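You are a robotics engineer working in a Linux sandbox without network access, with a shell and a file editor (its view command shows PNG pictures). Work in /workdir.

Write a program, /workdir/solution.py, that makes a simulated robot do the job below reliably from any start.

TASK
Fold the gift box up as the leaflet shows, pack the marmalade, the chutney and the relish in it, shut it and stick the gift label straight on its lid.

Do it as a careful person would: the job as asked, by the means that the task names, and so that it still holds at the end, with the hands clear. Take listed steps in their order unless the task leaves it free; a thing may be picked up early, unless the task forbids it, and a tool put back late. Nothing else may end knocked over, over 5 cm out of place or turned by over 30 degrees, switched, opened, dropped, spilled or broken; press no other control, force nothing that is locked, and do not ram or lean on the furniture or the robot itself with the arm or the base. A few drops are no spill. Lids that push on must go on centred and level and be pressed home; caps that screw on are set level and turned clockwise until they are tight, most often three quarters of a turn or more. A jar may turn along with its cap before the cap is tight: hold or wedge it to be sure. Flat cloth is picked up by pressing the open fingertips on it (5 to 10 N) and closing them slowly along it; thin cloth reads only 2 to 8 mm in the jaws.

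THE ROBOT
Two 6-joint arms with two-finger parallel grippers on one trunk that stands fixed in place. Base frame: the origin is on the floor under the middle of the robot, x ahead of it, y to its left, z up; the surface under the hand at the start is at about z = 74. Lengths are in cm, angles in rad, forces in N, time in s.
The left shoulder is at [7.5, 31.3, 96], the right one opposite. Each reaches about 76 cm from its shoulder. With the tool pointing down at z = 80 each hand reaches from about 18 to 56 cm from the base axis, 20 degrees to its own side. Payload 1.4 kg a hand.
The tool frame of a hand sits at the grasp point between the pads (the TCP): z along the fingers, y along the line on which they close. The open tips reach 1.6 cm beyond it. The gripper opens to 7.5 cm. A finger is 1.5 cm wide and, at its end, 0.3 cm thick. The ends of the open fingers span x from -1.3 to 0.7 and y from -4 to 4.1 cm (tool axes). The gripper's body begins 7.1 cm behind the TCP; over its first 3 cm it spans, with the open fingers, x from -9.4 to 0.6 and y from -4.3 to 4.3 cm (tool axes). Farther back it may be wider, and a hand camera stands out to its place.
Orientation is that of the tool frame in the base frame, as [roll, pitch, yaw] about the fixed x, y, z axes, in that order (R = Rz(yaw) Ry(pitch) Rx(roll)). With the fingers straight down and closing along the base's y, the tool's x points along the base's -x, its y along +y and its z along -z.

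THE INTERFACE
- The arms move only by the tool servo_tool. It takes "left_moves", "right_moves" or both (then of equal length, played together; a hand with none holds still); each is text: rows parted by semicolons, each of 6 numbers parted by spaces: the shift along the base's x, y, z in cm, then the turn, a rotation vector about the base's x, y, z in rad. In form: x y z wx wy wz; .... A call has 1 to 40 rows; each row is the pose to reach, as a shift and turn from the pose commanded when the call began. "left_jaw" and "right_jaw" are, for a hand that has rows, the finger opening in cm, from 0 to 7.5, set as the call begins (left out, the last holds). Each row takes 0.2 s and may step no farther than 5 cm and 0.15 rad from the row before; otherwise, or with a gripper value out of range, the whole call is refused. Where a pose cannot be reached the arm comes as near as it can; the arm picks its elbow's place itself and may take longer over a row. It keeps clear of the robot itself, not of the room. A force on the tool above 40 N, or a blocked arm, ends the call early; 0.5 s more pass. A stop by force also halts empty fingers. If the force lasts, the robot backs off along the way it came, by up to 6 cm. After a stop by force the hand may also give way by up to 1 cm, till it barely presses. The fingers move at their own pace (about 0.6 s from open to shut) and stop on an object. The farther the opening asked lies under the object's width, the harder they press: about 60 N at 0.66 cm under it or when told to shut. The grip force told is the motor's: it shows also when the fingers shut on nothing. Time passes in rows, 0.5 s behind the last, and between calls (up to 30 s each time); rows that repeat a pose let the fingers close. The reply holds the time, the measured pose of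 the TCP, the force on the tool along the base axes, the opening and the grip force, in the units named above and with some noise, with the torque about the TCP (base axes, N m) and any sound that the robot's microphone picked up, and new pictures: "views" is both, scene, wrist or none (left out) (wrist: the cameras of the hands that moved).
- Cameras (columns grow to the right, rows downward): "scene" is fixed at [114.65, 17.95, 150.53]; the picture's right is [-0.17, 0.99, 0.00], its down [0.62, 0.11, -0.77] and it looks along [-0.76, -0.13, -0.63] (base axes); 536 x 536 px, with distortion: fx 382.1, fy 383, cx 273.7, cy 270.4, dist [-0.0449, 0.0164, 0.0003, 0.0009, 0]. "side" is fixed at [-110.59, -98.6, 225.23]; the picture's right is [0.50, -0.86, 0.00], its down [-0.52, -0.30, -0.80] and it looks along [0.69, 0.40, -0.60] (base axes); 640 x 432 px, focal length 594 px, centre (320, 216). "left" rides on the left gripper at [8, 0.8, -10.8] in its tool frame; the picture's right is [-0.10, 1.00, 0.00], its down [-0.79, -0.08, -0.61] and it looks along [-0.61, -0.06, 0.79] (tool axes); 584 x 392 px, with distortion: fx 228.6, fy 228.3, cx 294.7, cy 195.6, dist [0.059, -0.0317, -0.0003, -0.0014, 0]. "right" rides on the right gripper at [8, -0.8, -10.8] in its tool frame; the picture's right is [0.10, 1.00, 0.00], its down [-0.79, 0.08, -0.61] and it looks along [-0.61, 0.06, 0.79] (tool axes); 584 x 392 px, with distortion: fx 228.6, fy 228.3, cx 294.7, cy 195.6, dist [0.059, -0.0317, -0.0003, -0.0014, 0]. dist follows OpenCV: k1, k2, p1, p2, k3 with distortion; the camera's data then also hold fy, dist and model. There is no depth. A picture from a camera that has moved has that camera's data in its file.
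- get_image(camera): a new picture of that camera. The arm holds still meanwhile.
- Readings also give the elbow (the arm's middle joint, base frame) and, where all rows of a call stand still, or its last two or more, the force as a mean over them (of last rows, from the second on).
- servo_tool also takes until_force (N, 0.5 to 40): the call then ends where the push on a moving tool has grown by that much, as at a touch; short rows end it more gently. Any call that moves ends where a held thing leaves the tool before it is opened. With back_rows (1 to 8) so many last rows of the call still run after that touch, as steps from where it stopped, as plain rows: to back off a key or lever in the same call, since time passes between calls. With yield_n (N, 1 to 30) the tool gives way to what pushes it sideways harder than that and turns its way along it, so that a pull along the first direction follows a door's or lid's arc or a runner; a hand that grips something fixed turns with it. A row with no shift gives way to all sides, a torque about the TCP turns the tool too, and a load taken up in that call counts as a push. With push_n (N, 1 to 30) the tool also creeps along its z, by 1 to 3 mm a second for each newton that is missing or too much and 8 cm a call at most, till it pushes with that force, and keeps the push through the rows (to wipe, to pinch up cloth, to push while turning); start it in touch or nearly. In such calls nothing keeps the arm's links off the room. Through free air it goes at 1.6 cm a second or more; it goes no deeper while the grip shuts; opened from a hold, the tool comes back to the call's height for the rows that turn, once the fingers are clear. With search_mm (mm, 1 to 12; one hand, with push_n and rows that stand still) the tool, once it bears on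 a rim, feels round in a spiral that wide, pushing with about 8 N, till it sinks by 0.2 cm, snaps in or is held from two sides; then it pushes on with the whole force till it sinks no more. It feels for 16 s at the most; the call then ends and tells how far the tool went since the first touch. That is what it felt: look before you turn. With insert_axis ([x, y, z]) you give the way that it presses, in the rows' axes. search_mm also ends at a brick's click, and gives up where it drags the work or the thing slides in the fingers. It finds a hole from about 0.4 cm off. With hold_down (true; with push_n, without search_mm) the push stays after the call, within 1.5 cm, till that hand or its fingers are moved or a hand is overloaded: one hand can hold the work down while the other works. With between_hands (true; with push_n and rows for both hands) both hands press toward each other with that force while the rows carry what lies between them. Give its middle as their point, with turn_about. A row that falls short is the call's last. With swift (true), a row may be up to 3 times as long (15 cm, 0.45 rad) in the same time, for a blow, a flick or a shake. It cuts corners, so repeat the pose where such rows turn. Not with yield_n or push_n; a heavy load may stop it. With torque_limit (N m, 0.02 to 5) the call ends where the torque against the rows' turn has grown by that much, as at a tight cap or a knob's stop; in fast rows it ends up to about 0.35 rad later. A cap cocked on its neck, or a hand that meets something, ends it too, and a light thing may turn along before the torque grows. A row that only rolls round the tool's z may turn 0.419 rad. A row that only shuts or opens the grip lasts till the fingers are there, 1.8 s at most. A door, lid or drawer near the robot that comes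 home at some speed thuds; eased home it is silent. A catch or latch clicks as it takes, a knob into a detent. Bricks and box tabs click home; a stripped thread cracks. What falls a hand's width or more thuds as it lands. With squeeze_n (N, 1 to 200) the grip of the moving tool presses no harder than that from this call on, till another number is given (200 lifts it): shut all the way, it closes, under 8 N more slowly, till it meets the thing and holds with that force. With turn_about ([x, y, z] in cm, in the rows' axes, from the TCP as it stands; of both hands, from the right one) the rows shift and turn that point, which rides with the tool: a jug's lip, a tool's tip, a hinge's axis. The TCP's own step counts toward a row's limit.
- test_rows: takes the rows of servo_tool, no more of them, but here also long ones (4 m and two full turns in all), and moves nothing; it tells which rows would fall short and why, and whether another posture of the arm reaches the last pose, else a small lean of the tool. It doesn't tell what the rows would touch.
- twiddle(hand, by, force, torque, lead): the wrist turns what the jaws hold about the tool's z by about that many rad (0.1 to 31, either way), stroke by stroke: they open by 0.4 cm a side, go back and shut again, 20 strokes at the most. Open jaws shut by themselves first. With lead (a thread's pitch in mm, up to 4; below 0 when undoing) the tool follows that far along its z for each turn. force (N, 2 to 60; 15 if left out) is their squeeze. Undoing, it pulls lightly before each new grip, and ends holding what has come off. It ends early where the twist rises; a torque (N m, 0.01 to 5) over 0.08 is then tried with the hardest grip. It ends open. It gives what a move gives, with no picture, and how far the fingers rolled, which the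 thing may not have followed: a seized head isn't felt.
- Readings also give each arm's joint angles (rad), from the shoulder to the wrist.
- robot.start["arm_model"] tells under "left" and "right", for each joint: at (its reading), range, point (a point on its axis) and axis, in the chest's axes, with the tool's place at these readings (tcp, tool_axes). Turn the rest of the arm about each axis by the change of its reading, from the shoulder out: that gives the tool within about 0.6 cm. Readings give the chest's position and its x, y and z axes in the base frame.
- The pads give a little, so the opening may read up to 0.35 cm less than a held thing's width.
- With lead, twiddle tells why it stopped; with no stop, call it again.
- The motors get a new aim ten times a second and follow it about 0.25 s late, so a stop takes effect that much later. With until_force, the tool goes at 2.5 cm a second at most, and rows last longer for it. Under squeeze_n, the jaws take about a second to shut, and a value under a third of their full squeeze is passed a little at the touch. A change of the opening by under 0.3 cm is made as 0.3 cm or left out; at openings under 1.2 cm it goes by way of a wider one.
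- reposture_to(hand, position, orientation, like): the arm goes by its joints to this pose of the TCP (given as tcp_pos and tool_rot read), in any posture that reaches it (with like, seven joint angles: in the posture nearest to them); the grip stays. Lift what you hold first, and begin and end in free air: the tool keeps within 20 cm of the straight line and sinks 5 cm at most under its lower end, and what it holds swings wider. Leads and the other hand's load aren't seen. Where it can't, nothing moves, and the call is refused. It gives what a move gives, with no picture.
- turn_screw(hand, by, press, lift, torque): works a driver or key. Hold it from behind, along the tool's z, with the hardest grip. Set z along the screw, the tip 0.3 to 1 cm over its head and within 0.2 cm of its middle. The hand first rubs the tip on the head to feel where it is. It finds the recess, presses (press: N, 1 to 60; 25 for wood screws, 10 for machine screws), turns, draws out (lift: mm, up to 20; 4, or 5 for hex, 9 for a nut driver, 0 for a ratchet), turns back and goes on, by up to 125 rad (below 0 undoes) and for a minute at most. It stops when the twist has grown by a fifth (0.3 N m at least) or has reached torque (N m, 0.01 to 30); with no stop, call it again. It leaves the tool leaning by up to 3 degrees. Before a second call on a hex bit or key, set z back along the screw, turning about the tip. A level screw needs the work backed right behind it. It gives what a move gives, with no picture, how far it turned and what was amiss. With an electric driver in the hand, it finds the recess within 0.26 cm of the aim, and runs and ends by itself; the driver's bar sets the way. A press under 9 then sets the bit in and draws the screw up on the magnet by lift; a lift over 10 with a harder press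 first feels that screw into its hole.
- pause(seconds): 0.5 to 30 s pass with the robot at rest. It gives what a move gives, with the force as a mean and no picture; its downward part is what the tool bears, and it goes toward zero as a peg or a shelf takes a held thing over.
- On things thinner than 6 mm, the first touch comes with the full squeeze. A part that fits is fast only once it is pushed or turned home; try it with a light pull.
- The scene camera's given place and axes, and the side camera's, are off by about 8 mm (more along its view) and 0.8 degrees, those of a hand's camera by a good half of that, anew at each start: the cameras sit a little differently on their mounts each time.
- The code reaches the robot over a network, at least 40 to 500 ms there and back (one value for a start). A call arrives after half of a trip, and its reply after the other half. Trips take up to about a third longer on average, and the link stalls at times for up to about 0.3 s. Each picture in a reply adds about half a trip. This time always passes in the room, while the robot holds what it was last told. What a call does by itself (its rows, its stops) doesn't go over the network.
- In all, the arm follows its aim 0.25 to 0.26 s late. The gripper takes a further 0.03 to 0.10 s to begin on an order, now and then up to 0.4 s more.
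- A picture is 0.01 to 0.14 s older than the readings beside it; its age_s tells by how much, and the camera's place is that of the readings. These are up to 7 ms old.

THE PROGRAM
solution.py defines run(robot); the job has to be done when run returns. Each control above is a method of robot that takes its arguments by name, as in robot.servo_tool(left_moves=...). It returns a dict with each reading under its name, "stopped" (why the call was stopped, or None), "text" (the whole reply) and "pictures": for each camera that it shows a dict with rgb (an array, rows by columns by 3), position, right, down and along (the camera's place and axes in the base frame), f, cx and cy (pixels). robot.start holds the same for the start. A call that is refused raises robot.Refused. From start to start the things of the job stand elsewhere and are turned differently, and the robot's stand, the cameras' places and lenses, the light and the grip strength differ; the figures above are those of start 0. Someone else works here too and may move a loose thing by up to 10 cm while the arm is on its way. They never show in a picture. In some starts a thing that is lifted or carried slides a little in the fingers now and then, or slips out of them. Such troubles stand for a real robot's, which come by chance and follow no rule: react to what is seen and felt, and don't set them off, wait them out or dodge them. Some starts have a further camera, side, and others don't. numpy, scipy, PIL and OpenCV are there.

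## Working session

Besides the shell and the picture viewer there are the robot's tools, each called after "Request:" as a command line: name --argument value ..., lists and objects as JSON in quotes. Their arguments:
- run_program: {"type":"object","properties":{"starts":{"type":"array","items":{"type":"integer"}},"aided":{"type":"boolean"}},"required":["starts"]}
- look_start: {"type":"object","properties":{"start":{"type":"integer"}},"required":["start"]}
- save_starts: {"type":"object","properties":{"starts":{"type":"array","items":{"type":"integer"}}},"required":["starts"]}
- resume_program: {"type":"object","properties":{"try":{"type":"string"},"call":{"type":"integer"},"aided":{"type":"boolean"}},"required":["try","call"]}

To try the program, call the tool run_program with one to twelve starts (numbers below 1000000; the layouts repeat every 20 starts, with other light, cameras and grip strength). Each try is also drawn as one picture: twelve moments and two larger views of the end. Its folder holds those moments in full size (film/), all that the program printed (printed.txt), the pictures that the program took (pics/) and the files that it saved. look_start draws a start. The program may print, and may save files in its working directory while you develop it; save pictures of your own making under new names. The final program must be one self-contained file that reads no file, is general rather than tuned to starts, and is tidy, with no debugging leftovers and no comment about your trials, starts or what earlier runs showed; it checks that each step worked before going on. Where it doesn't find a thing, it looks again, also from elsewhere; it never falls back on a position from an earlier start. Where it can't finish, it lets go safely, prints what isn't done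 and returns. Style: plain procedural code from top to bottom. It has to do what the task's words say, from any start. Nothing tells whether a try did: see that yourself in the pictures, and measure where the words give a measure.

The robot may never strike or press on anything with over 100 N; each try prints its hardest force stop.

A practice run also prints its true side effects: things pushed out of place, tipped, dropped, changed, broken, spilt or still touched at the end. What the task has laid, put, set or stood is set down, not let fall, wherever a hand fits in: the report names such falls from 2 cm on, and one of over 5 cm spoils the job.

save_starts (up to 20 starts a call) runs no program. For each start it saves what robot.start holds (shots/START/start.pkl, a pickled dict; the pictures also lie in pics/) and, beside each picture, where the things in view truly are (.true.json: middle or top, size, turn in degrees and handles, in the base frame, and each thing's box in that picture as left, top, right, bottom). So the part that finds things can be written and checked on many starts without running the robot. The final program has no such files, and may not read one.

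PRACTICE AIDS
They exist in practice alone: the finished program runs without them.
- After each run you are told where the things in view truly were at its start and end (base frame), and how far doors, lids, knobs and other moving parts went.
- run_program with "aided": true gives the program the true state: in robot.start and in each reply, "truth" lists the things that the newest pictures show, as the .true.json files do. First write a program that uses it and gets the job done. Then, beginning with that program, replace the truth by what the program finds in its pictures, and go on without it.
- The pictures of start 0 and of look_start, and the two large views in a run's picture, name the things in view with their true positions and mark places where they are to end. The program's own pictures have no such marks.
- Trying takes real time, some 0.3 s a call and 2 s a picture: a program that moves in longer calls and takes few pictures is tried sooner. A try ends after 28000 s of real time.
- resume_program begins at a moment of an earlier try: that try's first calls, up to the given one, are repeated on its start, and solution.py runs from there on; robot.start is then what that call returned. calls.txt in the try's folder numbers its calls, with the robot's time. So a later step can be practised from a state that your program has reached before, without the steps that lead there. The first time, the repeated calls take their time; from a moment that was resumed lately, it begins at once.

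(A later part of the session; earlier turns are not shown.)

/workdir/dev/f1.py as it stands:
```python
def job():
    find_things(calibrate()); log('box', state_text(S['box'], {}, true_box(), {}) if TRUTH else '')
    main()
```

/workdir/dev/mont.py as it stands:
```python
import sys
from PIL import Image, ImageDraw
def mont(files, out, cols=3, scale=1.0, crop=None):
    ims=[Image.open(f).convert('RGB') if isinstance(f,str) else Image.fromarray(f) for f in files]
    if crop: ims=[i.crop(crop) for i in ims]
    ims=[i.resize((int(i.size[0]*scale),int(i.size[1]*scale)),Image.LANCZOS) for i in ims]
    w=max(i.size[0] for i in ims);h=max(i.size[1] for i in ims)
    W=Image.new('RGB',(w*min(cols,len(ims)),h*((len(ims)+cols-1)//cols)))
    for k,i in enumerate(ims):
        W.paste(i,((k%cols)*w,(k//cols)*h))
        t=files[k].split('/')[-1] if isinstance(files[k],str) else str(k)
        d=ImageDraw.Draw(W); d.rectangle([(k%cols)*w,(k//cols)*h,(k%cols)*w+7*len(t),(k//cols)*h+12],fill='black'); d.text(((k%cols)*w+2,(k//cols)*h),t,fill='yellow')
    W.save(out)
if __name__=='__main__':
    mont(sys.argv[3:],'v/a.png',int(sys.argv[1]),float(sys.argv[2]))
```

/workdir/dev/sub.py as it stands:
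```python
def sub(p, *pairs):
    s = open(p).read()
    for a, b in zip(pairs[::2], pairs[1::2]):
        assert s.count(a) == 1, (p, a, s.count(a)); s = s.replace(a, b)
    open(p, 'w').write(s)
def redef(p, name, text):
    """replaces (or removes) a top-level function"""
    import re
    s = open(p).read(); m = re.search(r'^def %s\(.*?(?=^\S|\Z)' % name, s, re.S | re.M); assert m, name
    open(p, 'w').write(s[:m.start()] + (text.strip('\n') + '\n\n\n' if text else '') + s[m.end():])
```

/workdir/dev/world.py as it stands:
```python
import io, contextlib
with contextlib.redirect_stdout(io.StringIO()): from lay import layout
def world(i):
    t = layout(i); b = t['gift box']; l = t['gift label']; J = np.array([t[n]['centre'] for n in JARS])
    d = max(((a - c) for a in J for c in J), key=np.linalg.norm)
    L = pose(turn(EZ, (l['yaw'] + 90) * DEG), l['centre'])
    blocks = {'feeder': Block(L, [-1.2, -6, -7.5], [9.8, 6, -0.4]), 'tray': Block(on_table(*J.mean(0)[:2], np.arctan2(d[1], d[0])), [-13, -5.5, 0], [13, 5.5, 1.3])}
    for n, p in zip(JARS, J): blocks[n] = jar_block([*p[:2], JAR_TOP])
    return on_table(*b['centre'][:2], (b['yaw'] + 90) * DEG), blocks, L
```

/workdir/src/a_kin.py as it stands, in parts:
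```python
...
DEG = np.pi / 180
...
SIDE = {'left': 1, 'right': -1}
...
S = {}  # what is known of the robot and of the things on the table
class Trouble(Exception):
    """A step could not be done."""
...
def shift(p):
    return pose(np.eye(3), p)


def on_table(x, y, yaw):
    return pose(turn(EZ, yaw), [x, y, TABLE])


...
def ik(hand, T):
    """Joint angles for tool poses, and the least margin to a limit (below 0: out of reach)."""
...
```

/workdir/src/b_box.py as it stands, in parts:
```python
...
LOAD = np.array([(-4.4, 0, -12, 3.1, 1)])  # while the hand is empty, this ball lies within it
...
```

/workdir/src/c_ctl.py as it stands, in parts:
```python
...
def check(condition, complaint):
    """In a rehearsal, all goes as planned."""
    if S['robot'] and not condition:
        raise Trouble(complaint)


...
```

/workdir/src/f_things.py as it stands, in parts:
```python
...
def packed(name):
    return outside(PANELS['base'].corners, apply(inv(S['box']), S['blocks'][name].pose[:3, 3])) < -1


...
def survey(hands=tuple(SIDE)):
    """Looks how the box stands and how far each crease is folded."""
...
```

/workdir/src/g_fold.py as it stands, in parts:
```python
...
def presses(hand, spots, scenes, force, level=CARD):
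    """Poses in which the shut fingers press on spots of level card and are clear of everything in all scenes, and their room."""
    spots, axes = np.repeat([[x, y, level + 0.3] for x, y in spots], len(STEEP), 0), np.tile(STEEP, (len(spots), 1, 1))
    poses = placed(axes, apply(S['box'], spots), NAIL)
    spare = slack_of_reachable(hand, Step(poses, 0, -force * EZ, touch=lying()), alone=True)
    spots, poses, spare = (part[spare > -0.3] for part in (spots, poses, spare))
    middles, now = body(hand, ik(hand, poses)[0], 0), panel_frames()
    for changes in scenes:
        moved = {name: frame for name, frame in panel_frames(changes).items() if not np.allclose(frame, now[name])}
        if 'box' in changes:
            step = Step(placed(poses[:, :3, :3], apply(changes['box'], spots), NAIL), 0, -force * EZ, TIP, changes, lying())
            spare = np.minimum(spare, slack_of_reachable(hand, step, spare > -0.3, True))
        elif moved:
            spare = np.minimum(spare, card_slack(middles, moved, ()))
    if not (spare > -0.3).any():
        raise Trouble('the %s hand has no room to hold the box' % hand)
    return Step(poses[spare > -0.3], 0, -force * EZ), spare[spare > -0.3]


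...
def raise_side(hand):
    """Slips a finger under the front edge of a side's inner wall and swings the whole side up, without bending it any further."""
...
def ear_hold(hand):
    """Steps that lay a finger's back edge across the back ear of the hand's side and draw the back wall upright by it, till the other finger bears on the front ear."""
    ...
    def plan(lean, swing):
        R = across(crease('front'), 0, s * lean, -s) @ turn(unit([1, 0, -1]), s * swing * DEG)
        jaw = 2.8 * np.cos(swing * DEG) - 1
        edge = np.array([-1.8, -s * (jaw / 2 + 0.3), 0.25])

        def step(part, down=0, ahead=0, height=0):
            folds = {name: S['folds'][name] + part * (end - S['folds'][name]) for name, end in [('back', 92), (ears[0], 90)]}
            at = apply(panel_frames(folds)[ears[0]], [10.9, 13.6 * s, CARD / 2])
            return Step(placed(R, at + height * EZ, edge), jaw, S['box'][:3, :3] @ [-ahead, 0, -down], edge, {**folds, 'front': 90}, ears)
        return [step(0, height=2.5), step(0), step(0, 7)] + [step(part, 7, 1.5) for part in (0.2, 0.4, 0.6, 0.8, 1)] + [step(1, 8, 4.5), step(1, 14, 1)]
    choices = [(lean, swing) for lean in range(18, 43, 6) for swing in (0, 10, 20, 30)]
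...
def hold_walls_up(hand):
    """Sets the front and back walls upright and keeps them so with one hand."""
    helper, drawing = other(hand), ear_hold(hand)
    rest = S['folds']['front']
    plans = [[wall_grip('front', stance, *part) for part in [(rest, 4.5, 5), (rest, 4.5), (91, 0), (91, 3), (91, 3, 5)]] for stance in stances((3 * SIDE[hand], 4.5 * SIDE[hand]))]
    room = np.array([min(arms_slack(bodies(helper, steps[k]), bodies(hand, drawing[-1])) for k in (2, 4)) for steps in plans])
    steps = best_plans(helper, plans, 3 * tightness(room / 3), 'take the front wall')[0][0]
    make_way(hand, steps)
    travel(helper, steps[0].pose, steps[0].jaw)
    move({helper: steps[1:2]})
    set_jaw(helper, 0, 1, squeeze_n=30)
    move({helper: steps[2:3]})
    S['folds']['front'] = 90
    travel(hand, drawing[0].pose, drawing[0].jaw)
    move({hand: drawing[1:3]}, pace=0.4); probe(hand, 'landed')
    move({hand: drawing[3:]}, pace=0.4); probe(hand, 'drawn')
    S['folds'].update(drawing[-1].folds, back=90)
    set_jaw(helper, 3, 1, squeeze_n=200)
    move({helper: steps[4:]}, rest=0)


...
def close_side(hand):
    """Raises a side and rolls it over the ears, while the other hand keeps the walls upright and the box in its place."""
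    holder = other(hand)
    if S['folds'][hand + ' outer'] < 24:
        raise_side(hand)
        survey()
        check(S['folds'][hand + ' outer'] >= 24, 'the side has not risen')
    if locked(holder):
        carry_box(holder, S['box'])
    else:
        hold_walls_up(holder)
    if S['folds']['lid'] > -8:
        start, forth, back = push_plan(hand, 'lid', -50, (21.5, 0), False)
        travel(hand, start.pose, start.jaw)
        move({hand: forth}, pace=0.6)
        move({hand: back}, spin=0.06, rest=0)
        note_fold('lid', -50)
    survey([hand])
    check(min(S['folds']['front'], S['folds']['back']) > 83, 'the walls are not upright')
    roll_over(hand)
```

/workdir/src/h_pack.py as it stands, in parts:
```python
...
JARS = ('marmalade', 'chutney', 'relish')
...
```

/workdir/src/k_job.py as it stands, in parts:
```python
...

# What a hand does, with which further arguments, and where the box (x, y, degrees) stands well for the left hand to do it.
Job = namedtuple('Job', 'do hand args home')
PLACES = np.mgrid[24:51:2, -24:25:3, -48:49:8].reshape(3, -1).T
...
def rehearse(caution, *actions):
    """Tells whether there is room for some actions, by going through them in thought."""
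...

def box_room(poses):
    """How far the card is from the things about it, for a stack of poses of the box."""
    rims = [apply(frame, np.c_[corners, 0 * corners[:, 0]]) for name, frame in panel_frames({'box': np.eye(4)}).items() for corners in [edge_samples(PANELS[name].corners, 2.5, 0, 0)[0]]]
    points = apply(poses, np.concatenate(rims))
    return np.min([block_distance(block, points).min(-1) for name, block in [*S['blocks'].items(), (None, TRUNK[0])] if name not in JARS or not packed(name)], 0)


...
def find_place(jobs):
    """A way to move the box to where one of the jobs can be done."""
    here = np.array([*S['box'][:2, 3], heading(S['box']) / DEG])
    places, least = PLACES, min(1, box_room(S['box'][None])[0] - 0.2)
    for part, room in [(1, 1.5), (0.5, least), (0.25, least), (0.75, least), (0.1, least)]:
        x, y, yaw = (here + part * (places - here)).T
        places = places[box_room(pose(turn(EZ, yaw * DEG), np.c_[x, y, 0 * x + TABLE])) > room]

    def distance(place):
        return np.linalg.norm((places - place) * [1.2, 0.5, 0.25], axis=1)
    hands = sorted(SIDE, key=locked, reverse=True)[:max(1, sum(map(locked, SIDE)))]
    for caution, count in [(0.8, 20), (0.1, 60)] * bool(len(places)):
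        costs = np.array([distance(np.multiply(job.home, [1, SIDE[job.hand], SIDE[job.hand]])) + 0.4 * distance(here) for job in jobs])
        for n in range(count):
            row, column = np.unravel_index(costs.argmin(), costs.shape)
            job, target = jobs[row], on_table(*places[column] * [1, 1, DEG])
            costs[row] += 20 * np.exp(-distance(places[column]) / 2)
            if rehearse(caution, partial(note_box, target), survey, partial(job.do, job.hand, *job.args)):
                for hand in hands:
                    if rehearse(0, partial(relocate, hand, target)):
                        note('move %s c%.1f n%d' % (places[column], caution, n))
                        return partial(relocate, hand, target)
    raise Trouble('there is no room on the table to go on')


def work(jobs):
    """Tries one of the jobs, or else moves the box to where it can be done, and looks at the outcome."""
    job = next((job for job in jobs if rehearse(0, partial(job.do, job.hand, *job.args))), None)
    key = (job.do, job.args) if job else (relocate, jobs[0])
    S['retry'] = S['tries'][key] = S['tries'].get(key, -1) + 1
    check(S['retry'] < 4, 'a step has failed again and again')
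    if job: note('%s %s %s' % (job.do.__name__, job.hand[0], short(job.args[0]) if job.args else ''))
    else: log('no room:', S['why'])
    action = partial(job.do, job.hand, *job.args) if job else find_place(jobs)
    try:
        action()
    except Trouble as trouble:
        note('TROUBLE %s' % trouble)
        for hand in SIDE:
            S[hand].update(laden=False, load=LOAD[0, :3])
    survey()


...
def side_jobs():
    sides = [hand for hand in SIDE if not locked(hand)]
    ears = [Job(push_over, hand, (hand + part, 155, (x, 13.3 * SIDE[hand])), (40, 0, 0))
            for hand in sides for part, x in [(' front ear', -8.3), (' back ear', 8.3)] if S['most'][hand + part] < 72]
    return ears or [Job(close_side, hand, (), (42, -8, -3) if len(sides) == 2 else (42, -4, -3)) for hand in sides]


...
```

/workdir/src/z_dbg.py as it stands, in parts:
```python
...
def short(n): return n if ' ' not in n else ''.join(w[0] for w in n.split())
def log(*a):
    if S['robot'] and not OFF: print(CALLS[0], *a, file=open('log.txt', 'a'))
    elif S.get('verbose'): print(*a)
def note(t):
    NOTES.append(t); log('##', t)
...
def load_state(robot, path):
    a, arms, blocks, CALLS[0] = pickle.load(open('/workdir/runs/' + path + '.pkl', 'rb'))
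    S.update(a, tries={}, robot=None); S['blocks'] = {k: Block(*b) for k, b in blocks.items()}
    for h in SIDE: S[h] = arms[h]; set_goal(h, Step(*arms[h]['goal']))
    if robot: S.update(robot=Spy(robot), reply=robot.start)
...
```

```bash
cd /workdir && cat > dev/t1.py <<'E'
exec(open('dev/o.py').read())
load_state(None, 'dry9'); S['verbose'] = 1; S['blocks'] = {'leaflet': S['blocks']['leaflet']}
for p in [(40,-3,0), (36,0,0), (36,0,20), (36,0,-20), (44,6,0)]:
    S['box'] = on_table(*np.array(p) * [1,1,DEG]); print(p)
    try: st = ear_hold('right'); print(ik('right', st[-1].pose)[0])
    except Trouble as e: pass
E
OMP_NUM_THREADS=1 python3 -c "exec(open('dev/t1.py').read())"
```

```text
(40, -3, 0)
  hold the walls up r -0.25 (4.9 -7.7 7.0 z+1+6-7 x+1+7+6) (2.2 -7.3 6.4 z+1+6-7 x+1+7+6) (0.6 -7.1 5.4 z+1+6-7 x+1+7+6)
  tight: step 7 of 10 right wing#55 -0.25
[0.15 0.57 2.23 0.05 0.88 1.99]
(36, 0, 0)
  hold the walls up r -1.06 (4.4 -7.8 7.0 z+0+6-7 x+0+7+6) (1.7 -7.5 6.4 z+0+6-7 x+0+7+6) (0.2 -7.2 5.4 z+0+6-7 x+0+7+6)
    step 7 (0.2 -7.2 5.4 z+0+6-7 x+0+7+6) right wing#55 -1.06
    step 7 (0.2 -7.2 5.2 z+0+5-7 x+0+7+5) right wing#55 -1.14
(36, 0, 20)
  hold the walls up r 0.56 (5.4 -7.6 7.0 z+2+6-7 x+2+6+6) (2.6 -7.2 6.4 z+2+6-7 x+2+6+6) (1.1 -7.0 5.4 z+2+6-7 x+2+6+6)
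[0.24 0.63 2.12 0.17 0.87 1.89]
(36, 0, -20)
  hold the walls up r -9.00 (4.4 -7.8 7.0 z-0+6-7 x+0+7+6) (1.7 -7.5 6.4 z-0+6-7 x+0+7+6) (0.2 -7.2 5.4 z-0+6-7 x+0+7+6)
    step 9 (0.2 -7.2 5.2 z-0+5-7 x+0+7+5) limit[ 0.4  0.3  2.6 -0.3  1.1  2.4]#0 -8.54
    step 9 (0.2 -7.3 5.0 z+0+4-8 x+0+8+4) limit[ 0.4  0.3  2.5 -0.1  1.2  2.4]#0 -8.59
(44, 6, 0)
  hold the walls up r -1.06 (4.4 -7.8 7.0 z+0+6-7 x+0+7+6) (1.7 -7.5 6.4 z+0+6-7 x+0+7+6) (0.2 -7.2 5.4 z+0+6-7 x+0+7+6)
    step 7 (0.2 -7.2 5.4 z+0+6-7 x+0+7+6) right wing#55 -1.06
    step 7 (0.2 -7.2 5.2 z+0+5-7 x+0+7+5) right wing#55 -1.14
```

```bash
cd /workdir && cat > dev/map.py <<'E'
# python3 dev/map.py state 'job expr' [free]: which purpose fails where
import sys; sys.path.insert(0, '/workdir')
exec(open('dev/o.py').read())
load_state(None, sys.argv[1]); codes = {}
if len(sys.argv) > 3:
    for k in S['blocks']:
        if k not in JARS or not packed(k): S['blocks'][k] = S['blocks'][k]._replace(pose=shift([200, 0, 0]))
job = eval('lambda: ' + sys.argv[2]); ys = range(-18, 19, 6); yaws = (-24, -12, 0, 12, 24, 36)
print('  ', *['yaw%-4d' % a for a in yaws], ' y', *ys)
for x in (30, 34, 38, 42, 46):
    row = ''
    for a in yaws:
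        for y in ys:
            T = on_table(x, y, a * DEG)
            row += '#' if box_room(T[None])[0] < 1.5 else '.' if rehearse(0.1, partial(note_box, T), survey, job) else codes.setdefault(S['why'], chr(97 + len(codes)))
        row += ' '
    print(x, row)
print(*['%s=%s;' % (v, k.replace('hand has no room to ', '')[4:]) for k, v in codes.items()])
E
export OMP_NUM_THREADS=1; python3 dev/map.py dry9 "close_side('left')" free > /tmp/d1 & python3 dev/map.py dry18 "close_side('left')" > /tmp/d2; wait; cat /tmp/d1 /tmp/d2
```

```text
   yaw-24  yaw-12  yaw0    yaw12   yaw24   yaw36    y -18 -12 -6 0 6 12 18
30 ####### aaaaabb aaaaaaa aaaaaaa ####### ####### 
34 bbbbbbb ..bbbbb aaaaaab aaaaaaa aaaaaaa aaaaaaa 
38 .bbbbbb ..bbbbb ...bbbb aaaaaaa aaaaaaa aaaaaaa 
42 .bbbbbb ..bbbbb ...bbbb aa...bb aaaaaaa aaaaaaa 
46 cbbbbbb c.bbbbb ...bbbb a....bb aaaaaab aaaaaaa 
a=left raise its side; b=right hold the walls up; c=left take the front wall;
   yaw-24  yaw-12  yaw0    yaw12   yaw24   yaw36    y -18 -12 -6 0 6 12 18
30 ####### aaaaabc aaaaaaa aaaaaaa ####### ####### 
34 #####bc ####bbc aaaaaac aaaaa## aaaa### aaaa### 
38 ######b ####### ####### aa##### aaa#### aaa#### 
42 ####### ####### ####### ####### a###### aa##### 
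46 ####### ####### ####### ####### ####### a###### 
a=left raise its side; b=right hold the walls up; c=right hold the box;
```

```bash
cd /workdir && python3 - <<'E'
exec(open('dev/sub.py').read())
sub('src/g_fold.py', """    if S['folds'][hand + ' outer'] < 24:
        raise_side(hand)
        survey()
        check(S['folds'][hand + ' outer'] >= 24, 'the side has not risen')
""", "", "Raises a side and rolls it over the ears", "Rolls a half-raised side over the ears")
sub('src/k_job.py', "    return ears or [Job(close_side, hand, (), (42, -8, -3) if len(sides) == 2 else (42, -4, -3)) for hand in sides]\n",
"""    raised = [Job(close_side, hand, (), (39, -6, 4) if len(sides) == 2 else (42, -4, -3)) for hand in sides if S['folds'][hand + ' outer'] > 24]
    return ears or raised or [Job(raise_side, hand, (), (41, -8, -3)) for hand in sides]
""", "    key = (job.do, job.args) if job else (relocate, jobs[0])\n", "    key = job or (relocate, jobs[0])\n")
E
./mk dev/f1.py; export OMP_NUM_THREADS=1; (timeout 500 python3 dev/dry.py 9 0 2>&1 | tail -8) & (timeout 500 python3 dev/dry.py 18 11 2>&1 | tail -8); wait
```

```text
18 FAIL there is no room on the table to go on / the left hand has no room to hold the walls up 21s p.l;p.r;p.l;sweep_o.l; [ 32 -15 -8] n0;p.r;raise_b.r;e.l;e.l;e.r;e.r; [36 -3 8] n2;raise_s.r
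11 OK 33s p.l;p.r;p.l;sweep_o.l; [ 34 0 -32] n0;p.r;raise_b.r;e.l;e.l;e.r; [40 0 0] n0;e.r;raise_s.r; [44 0 -8] n3;close_s.r; [42 -6 0] n0;raise_s.l;close_s.l;j.l;j.l;j.l; [38 0 0] c0.1 n0;shut_li.l;press_l.l; [40 0 16] n1;_label r
9 FAIL there is no room on the table to go on / the left hand has no room to hold the walls up 28s p.l;p.r;p.l;sweep_o.l; [32 -3 24] n1;p.l;raise_b.l;e.l;e.r;e.r; [38 0 16] n0;e.l;raise_s.r
0 OK 28s p.l;p.r; [32 -9 24] n0;p.l;sweep_o.r;p.l;raise_b.l;e.l;e.r;e.r; [40 -3 8] n0;e.l;raise_s.l;close_s.l;raise_s.r;close_s.r;j.l;j.l;j.l; [34 0 0] n4;shut_li.l;press_l.l;_label r
```

```bash
cd /workdir && python3 - <<'E'
exec(open('dev/sub.py').read())
sub('src/g_fold.py', "{**folds, 'front': 90}, ears)", "{**folds, 'front': 90, 'lid': min(S['folds']['lid'], -1)}, ears)",
 "def step(part, down=0, ahead=0, height=0):", "def step(part, down=0, ahead=0, inward=0, height=0):", "[-ahead, 0, -down]", "[-ahead, -s * inward, -down]", "step(1, 14, 1)]", "step(1, 14, 1, 1.5)]",
 "    S['folds'].update(drawing[-1].folds, back=90)\n", "    S['folds'].update({'back': 90, hand + ' back ear': 90})\n")
p='src/k_job.py'
sub(p, "for the left hand to do it.\nJob = namedtuple('Job', 'do hand args home')", "for the left hand to do it, and what that hand had best be able to do there next.\nJob = namedtuple('Job', 'do hand args home then', defaults=(park,))",
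 "def box_room(poses):", "def actions(job):\n    return partial(job.do, job.hand, *job.args), survey, partial(job.then, job.hand)\n\n\ndef box_room(poses):",
 "survey, partial(job.do, job.hand, *job.args)):", "survey, *actions(job)):",
 "    raise Trouble('there is no room on the table to go on')\n", "",
 "[Job(raise_side, hand, (), (41, -8, -3)) for", "[Job(raise_side, hand, (), (40, -8, -3), close_side) for")
redef(p, 'work', '''
def next_action(jobs):
    """One of the jobs, or else a move of the box to where one can be done."""
    for job in jobs:
        if rehearse(0, *actions(job)):
            note('%s %s %s' % (job.do.__name__, job.hand[0], short(job.args[0]) if job.args else ''))
            return job[:3], actions(job)[0]
    log('no room:', S['why'])
    if action := find_place(jobs):
        return jobs[0][:2], action
    if any(job.then != park for job in jobs):
        return next_action([job._replace(then=park) for job in jobs])
    raise Trouble('there is no room on the table to go on')


def work(jobs):
    """Takes one step toward getting a job done, and looks at the outcome."""
    key, action = next_action(jobs)
    S['retry'] = S['tries'][key] = S['tries'].get(key, -1) + 1
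    check(S['retry'] < 4, 'a step has failed again and again')
    try:
        action()
    except Trouble as trouble:
        note('TROUBLE %s' % trouble)
        for hand in SIDE:
            S[hand].update(laden=False, load=LOAD[0, :3])
    survey()
''')
E
./mk dev/f1.py; export OMP_NUM_THREADS=1; (timeout 500 python3 dev/dry.py 9 15 2>&1 | tail -8) & (timeout 500 python3 dev/dry.py 18 2 2>&1 | tail -8); wait
```

```text
18 OK 33s p.l;p.r;p.l;sweep_o.l; [ 32 -15 -8] n0;p.r;raise_b.r;e.l;e.l;e.r;e.r; [36 -9 0] c0.1 n0;raise_s.l;close_s.l;raise_s.r;close_s.r;j.l;j.l; [ 36 -12 -24] n16;j.l; [34 -3 0] n0;shut_li.l;press_l.l; [38 -6 16] n0;_label r
2 FAIL there is no room on the table to go on / the right hand has no room to fold its wing 37s p.r; [ 28 -21 -32] n7;p.l;p.r;sweep_o.l;p.r;raise_b.r;e.l;e.l;e.r; [ 40 -3 -16] n0;e.r; [ 42 -15 -24] n10;raise_s.l;close_s.l; [42 3 -8] n0;raise_s.r;close_s.r;j.l;j.l;j.l
9 OK 47s p.l;p.r;p.l;sweep_o.l; [32 -3 24] n1;p.l;raise_b.l;e.l;e.r;e.r; [38 0 16] n0;e.l;raise_s.r; [36 -9 -8] c0.1 n19;close_s.r;raise_s.l;close_s.l;j.l;j.l;j.l; [36 0 0] n0;shut_li.l;press_l.l;_label r
15 OK 30s p.r; [ 30 -15 -16] n0;p.l;p.r;raise_b.r; [36 -3 8] n0;p.l;sweep_o.r;e.l;e.l;e.r;e.r; [ 36 -15 0] c0.1 n4;raise_s.l;close_s.l;raise_s.r;close_s.r;j.l;j.l; [36 -9 -8] c0.1 n4;j.l; [34 0 0] n2;shut_li.l;press_l.l; [38 -3 24] n0;_label r
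```

```bash
cd /workdir && ls && wc -l src/*
```

```text
dev
geom_dump.py
go
mk
mk2
off
pics
pv
runs
shots
solution.py
src
start0
v
  150 src/a_kin.py
  249 src/b_box.py
  209 src/c_ctl.py
   59 src/d_cam.py
  184 src/e_see.py
   64 src/f_things.py
  427 src/g_fold.py
   50 src/h_pack.py
   94 src/i_shut.py
   67 src/j_label.py
  162 src/k_job.py
  100 src/z_dbg.py
 1815 total
```

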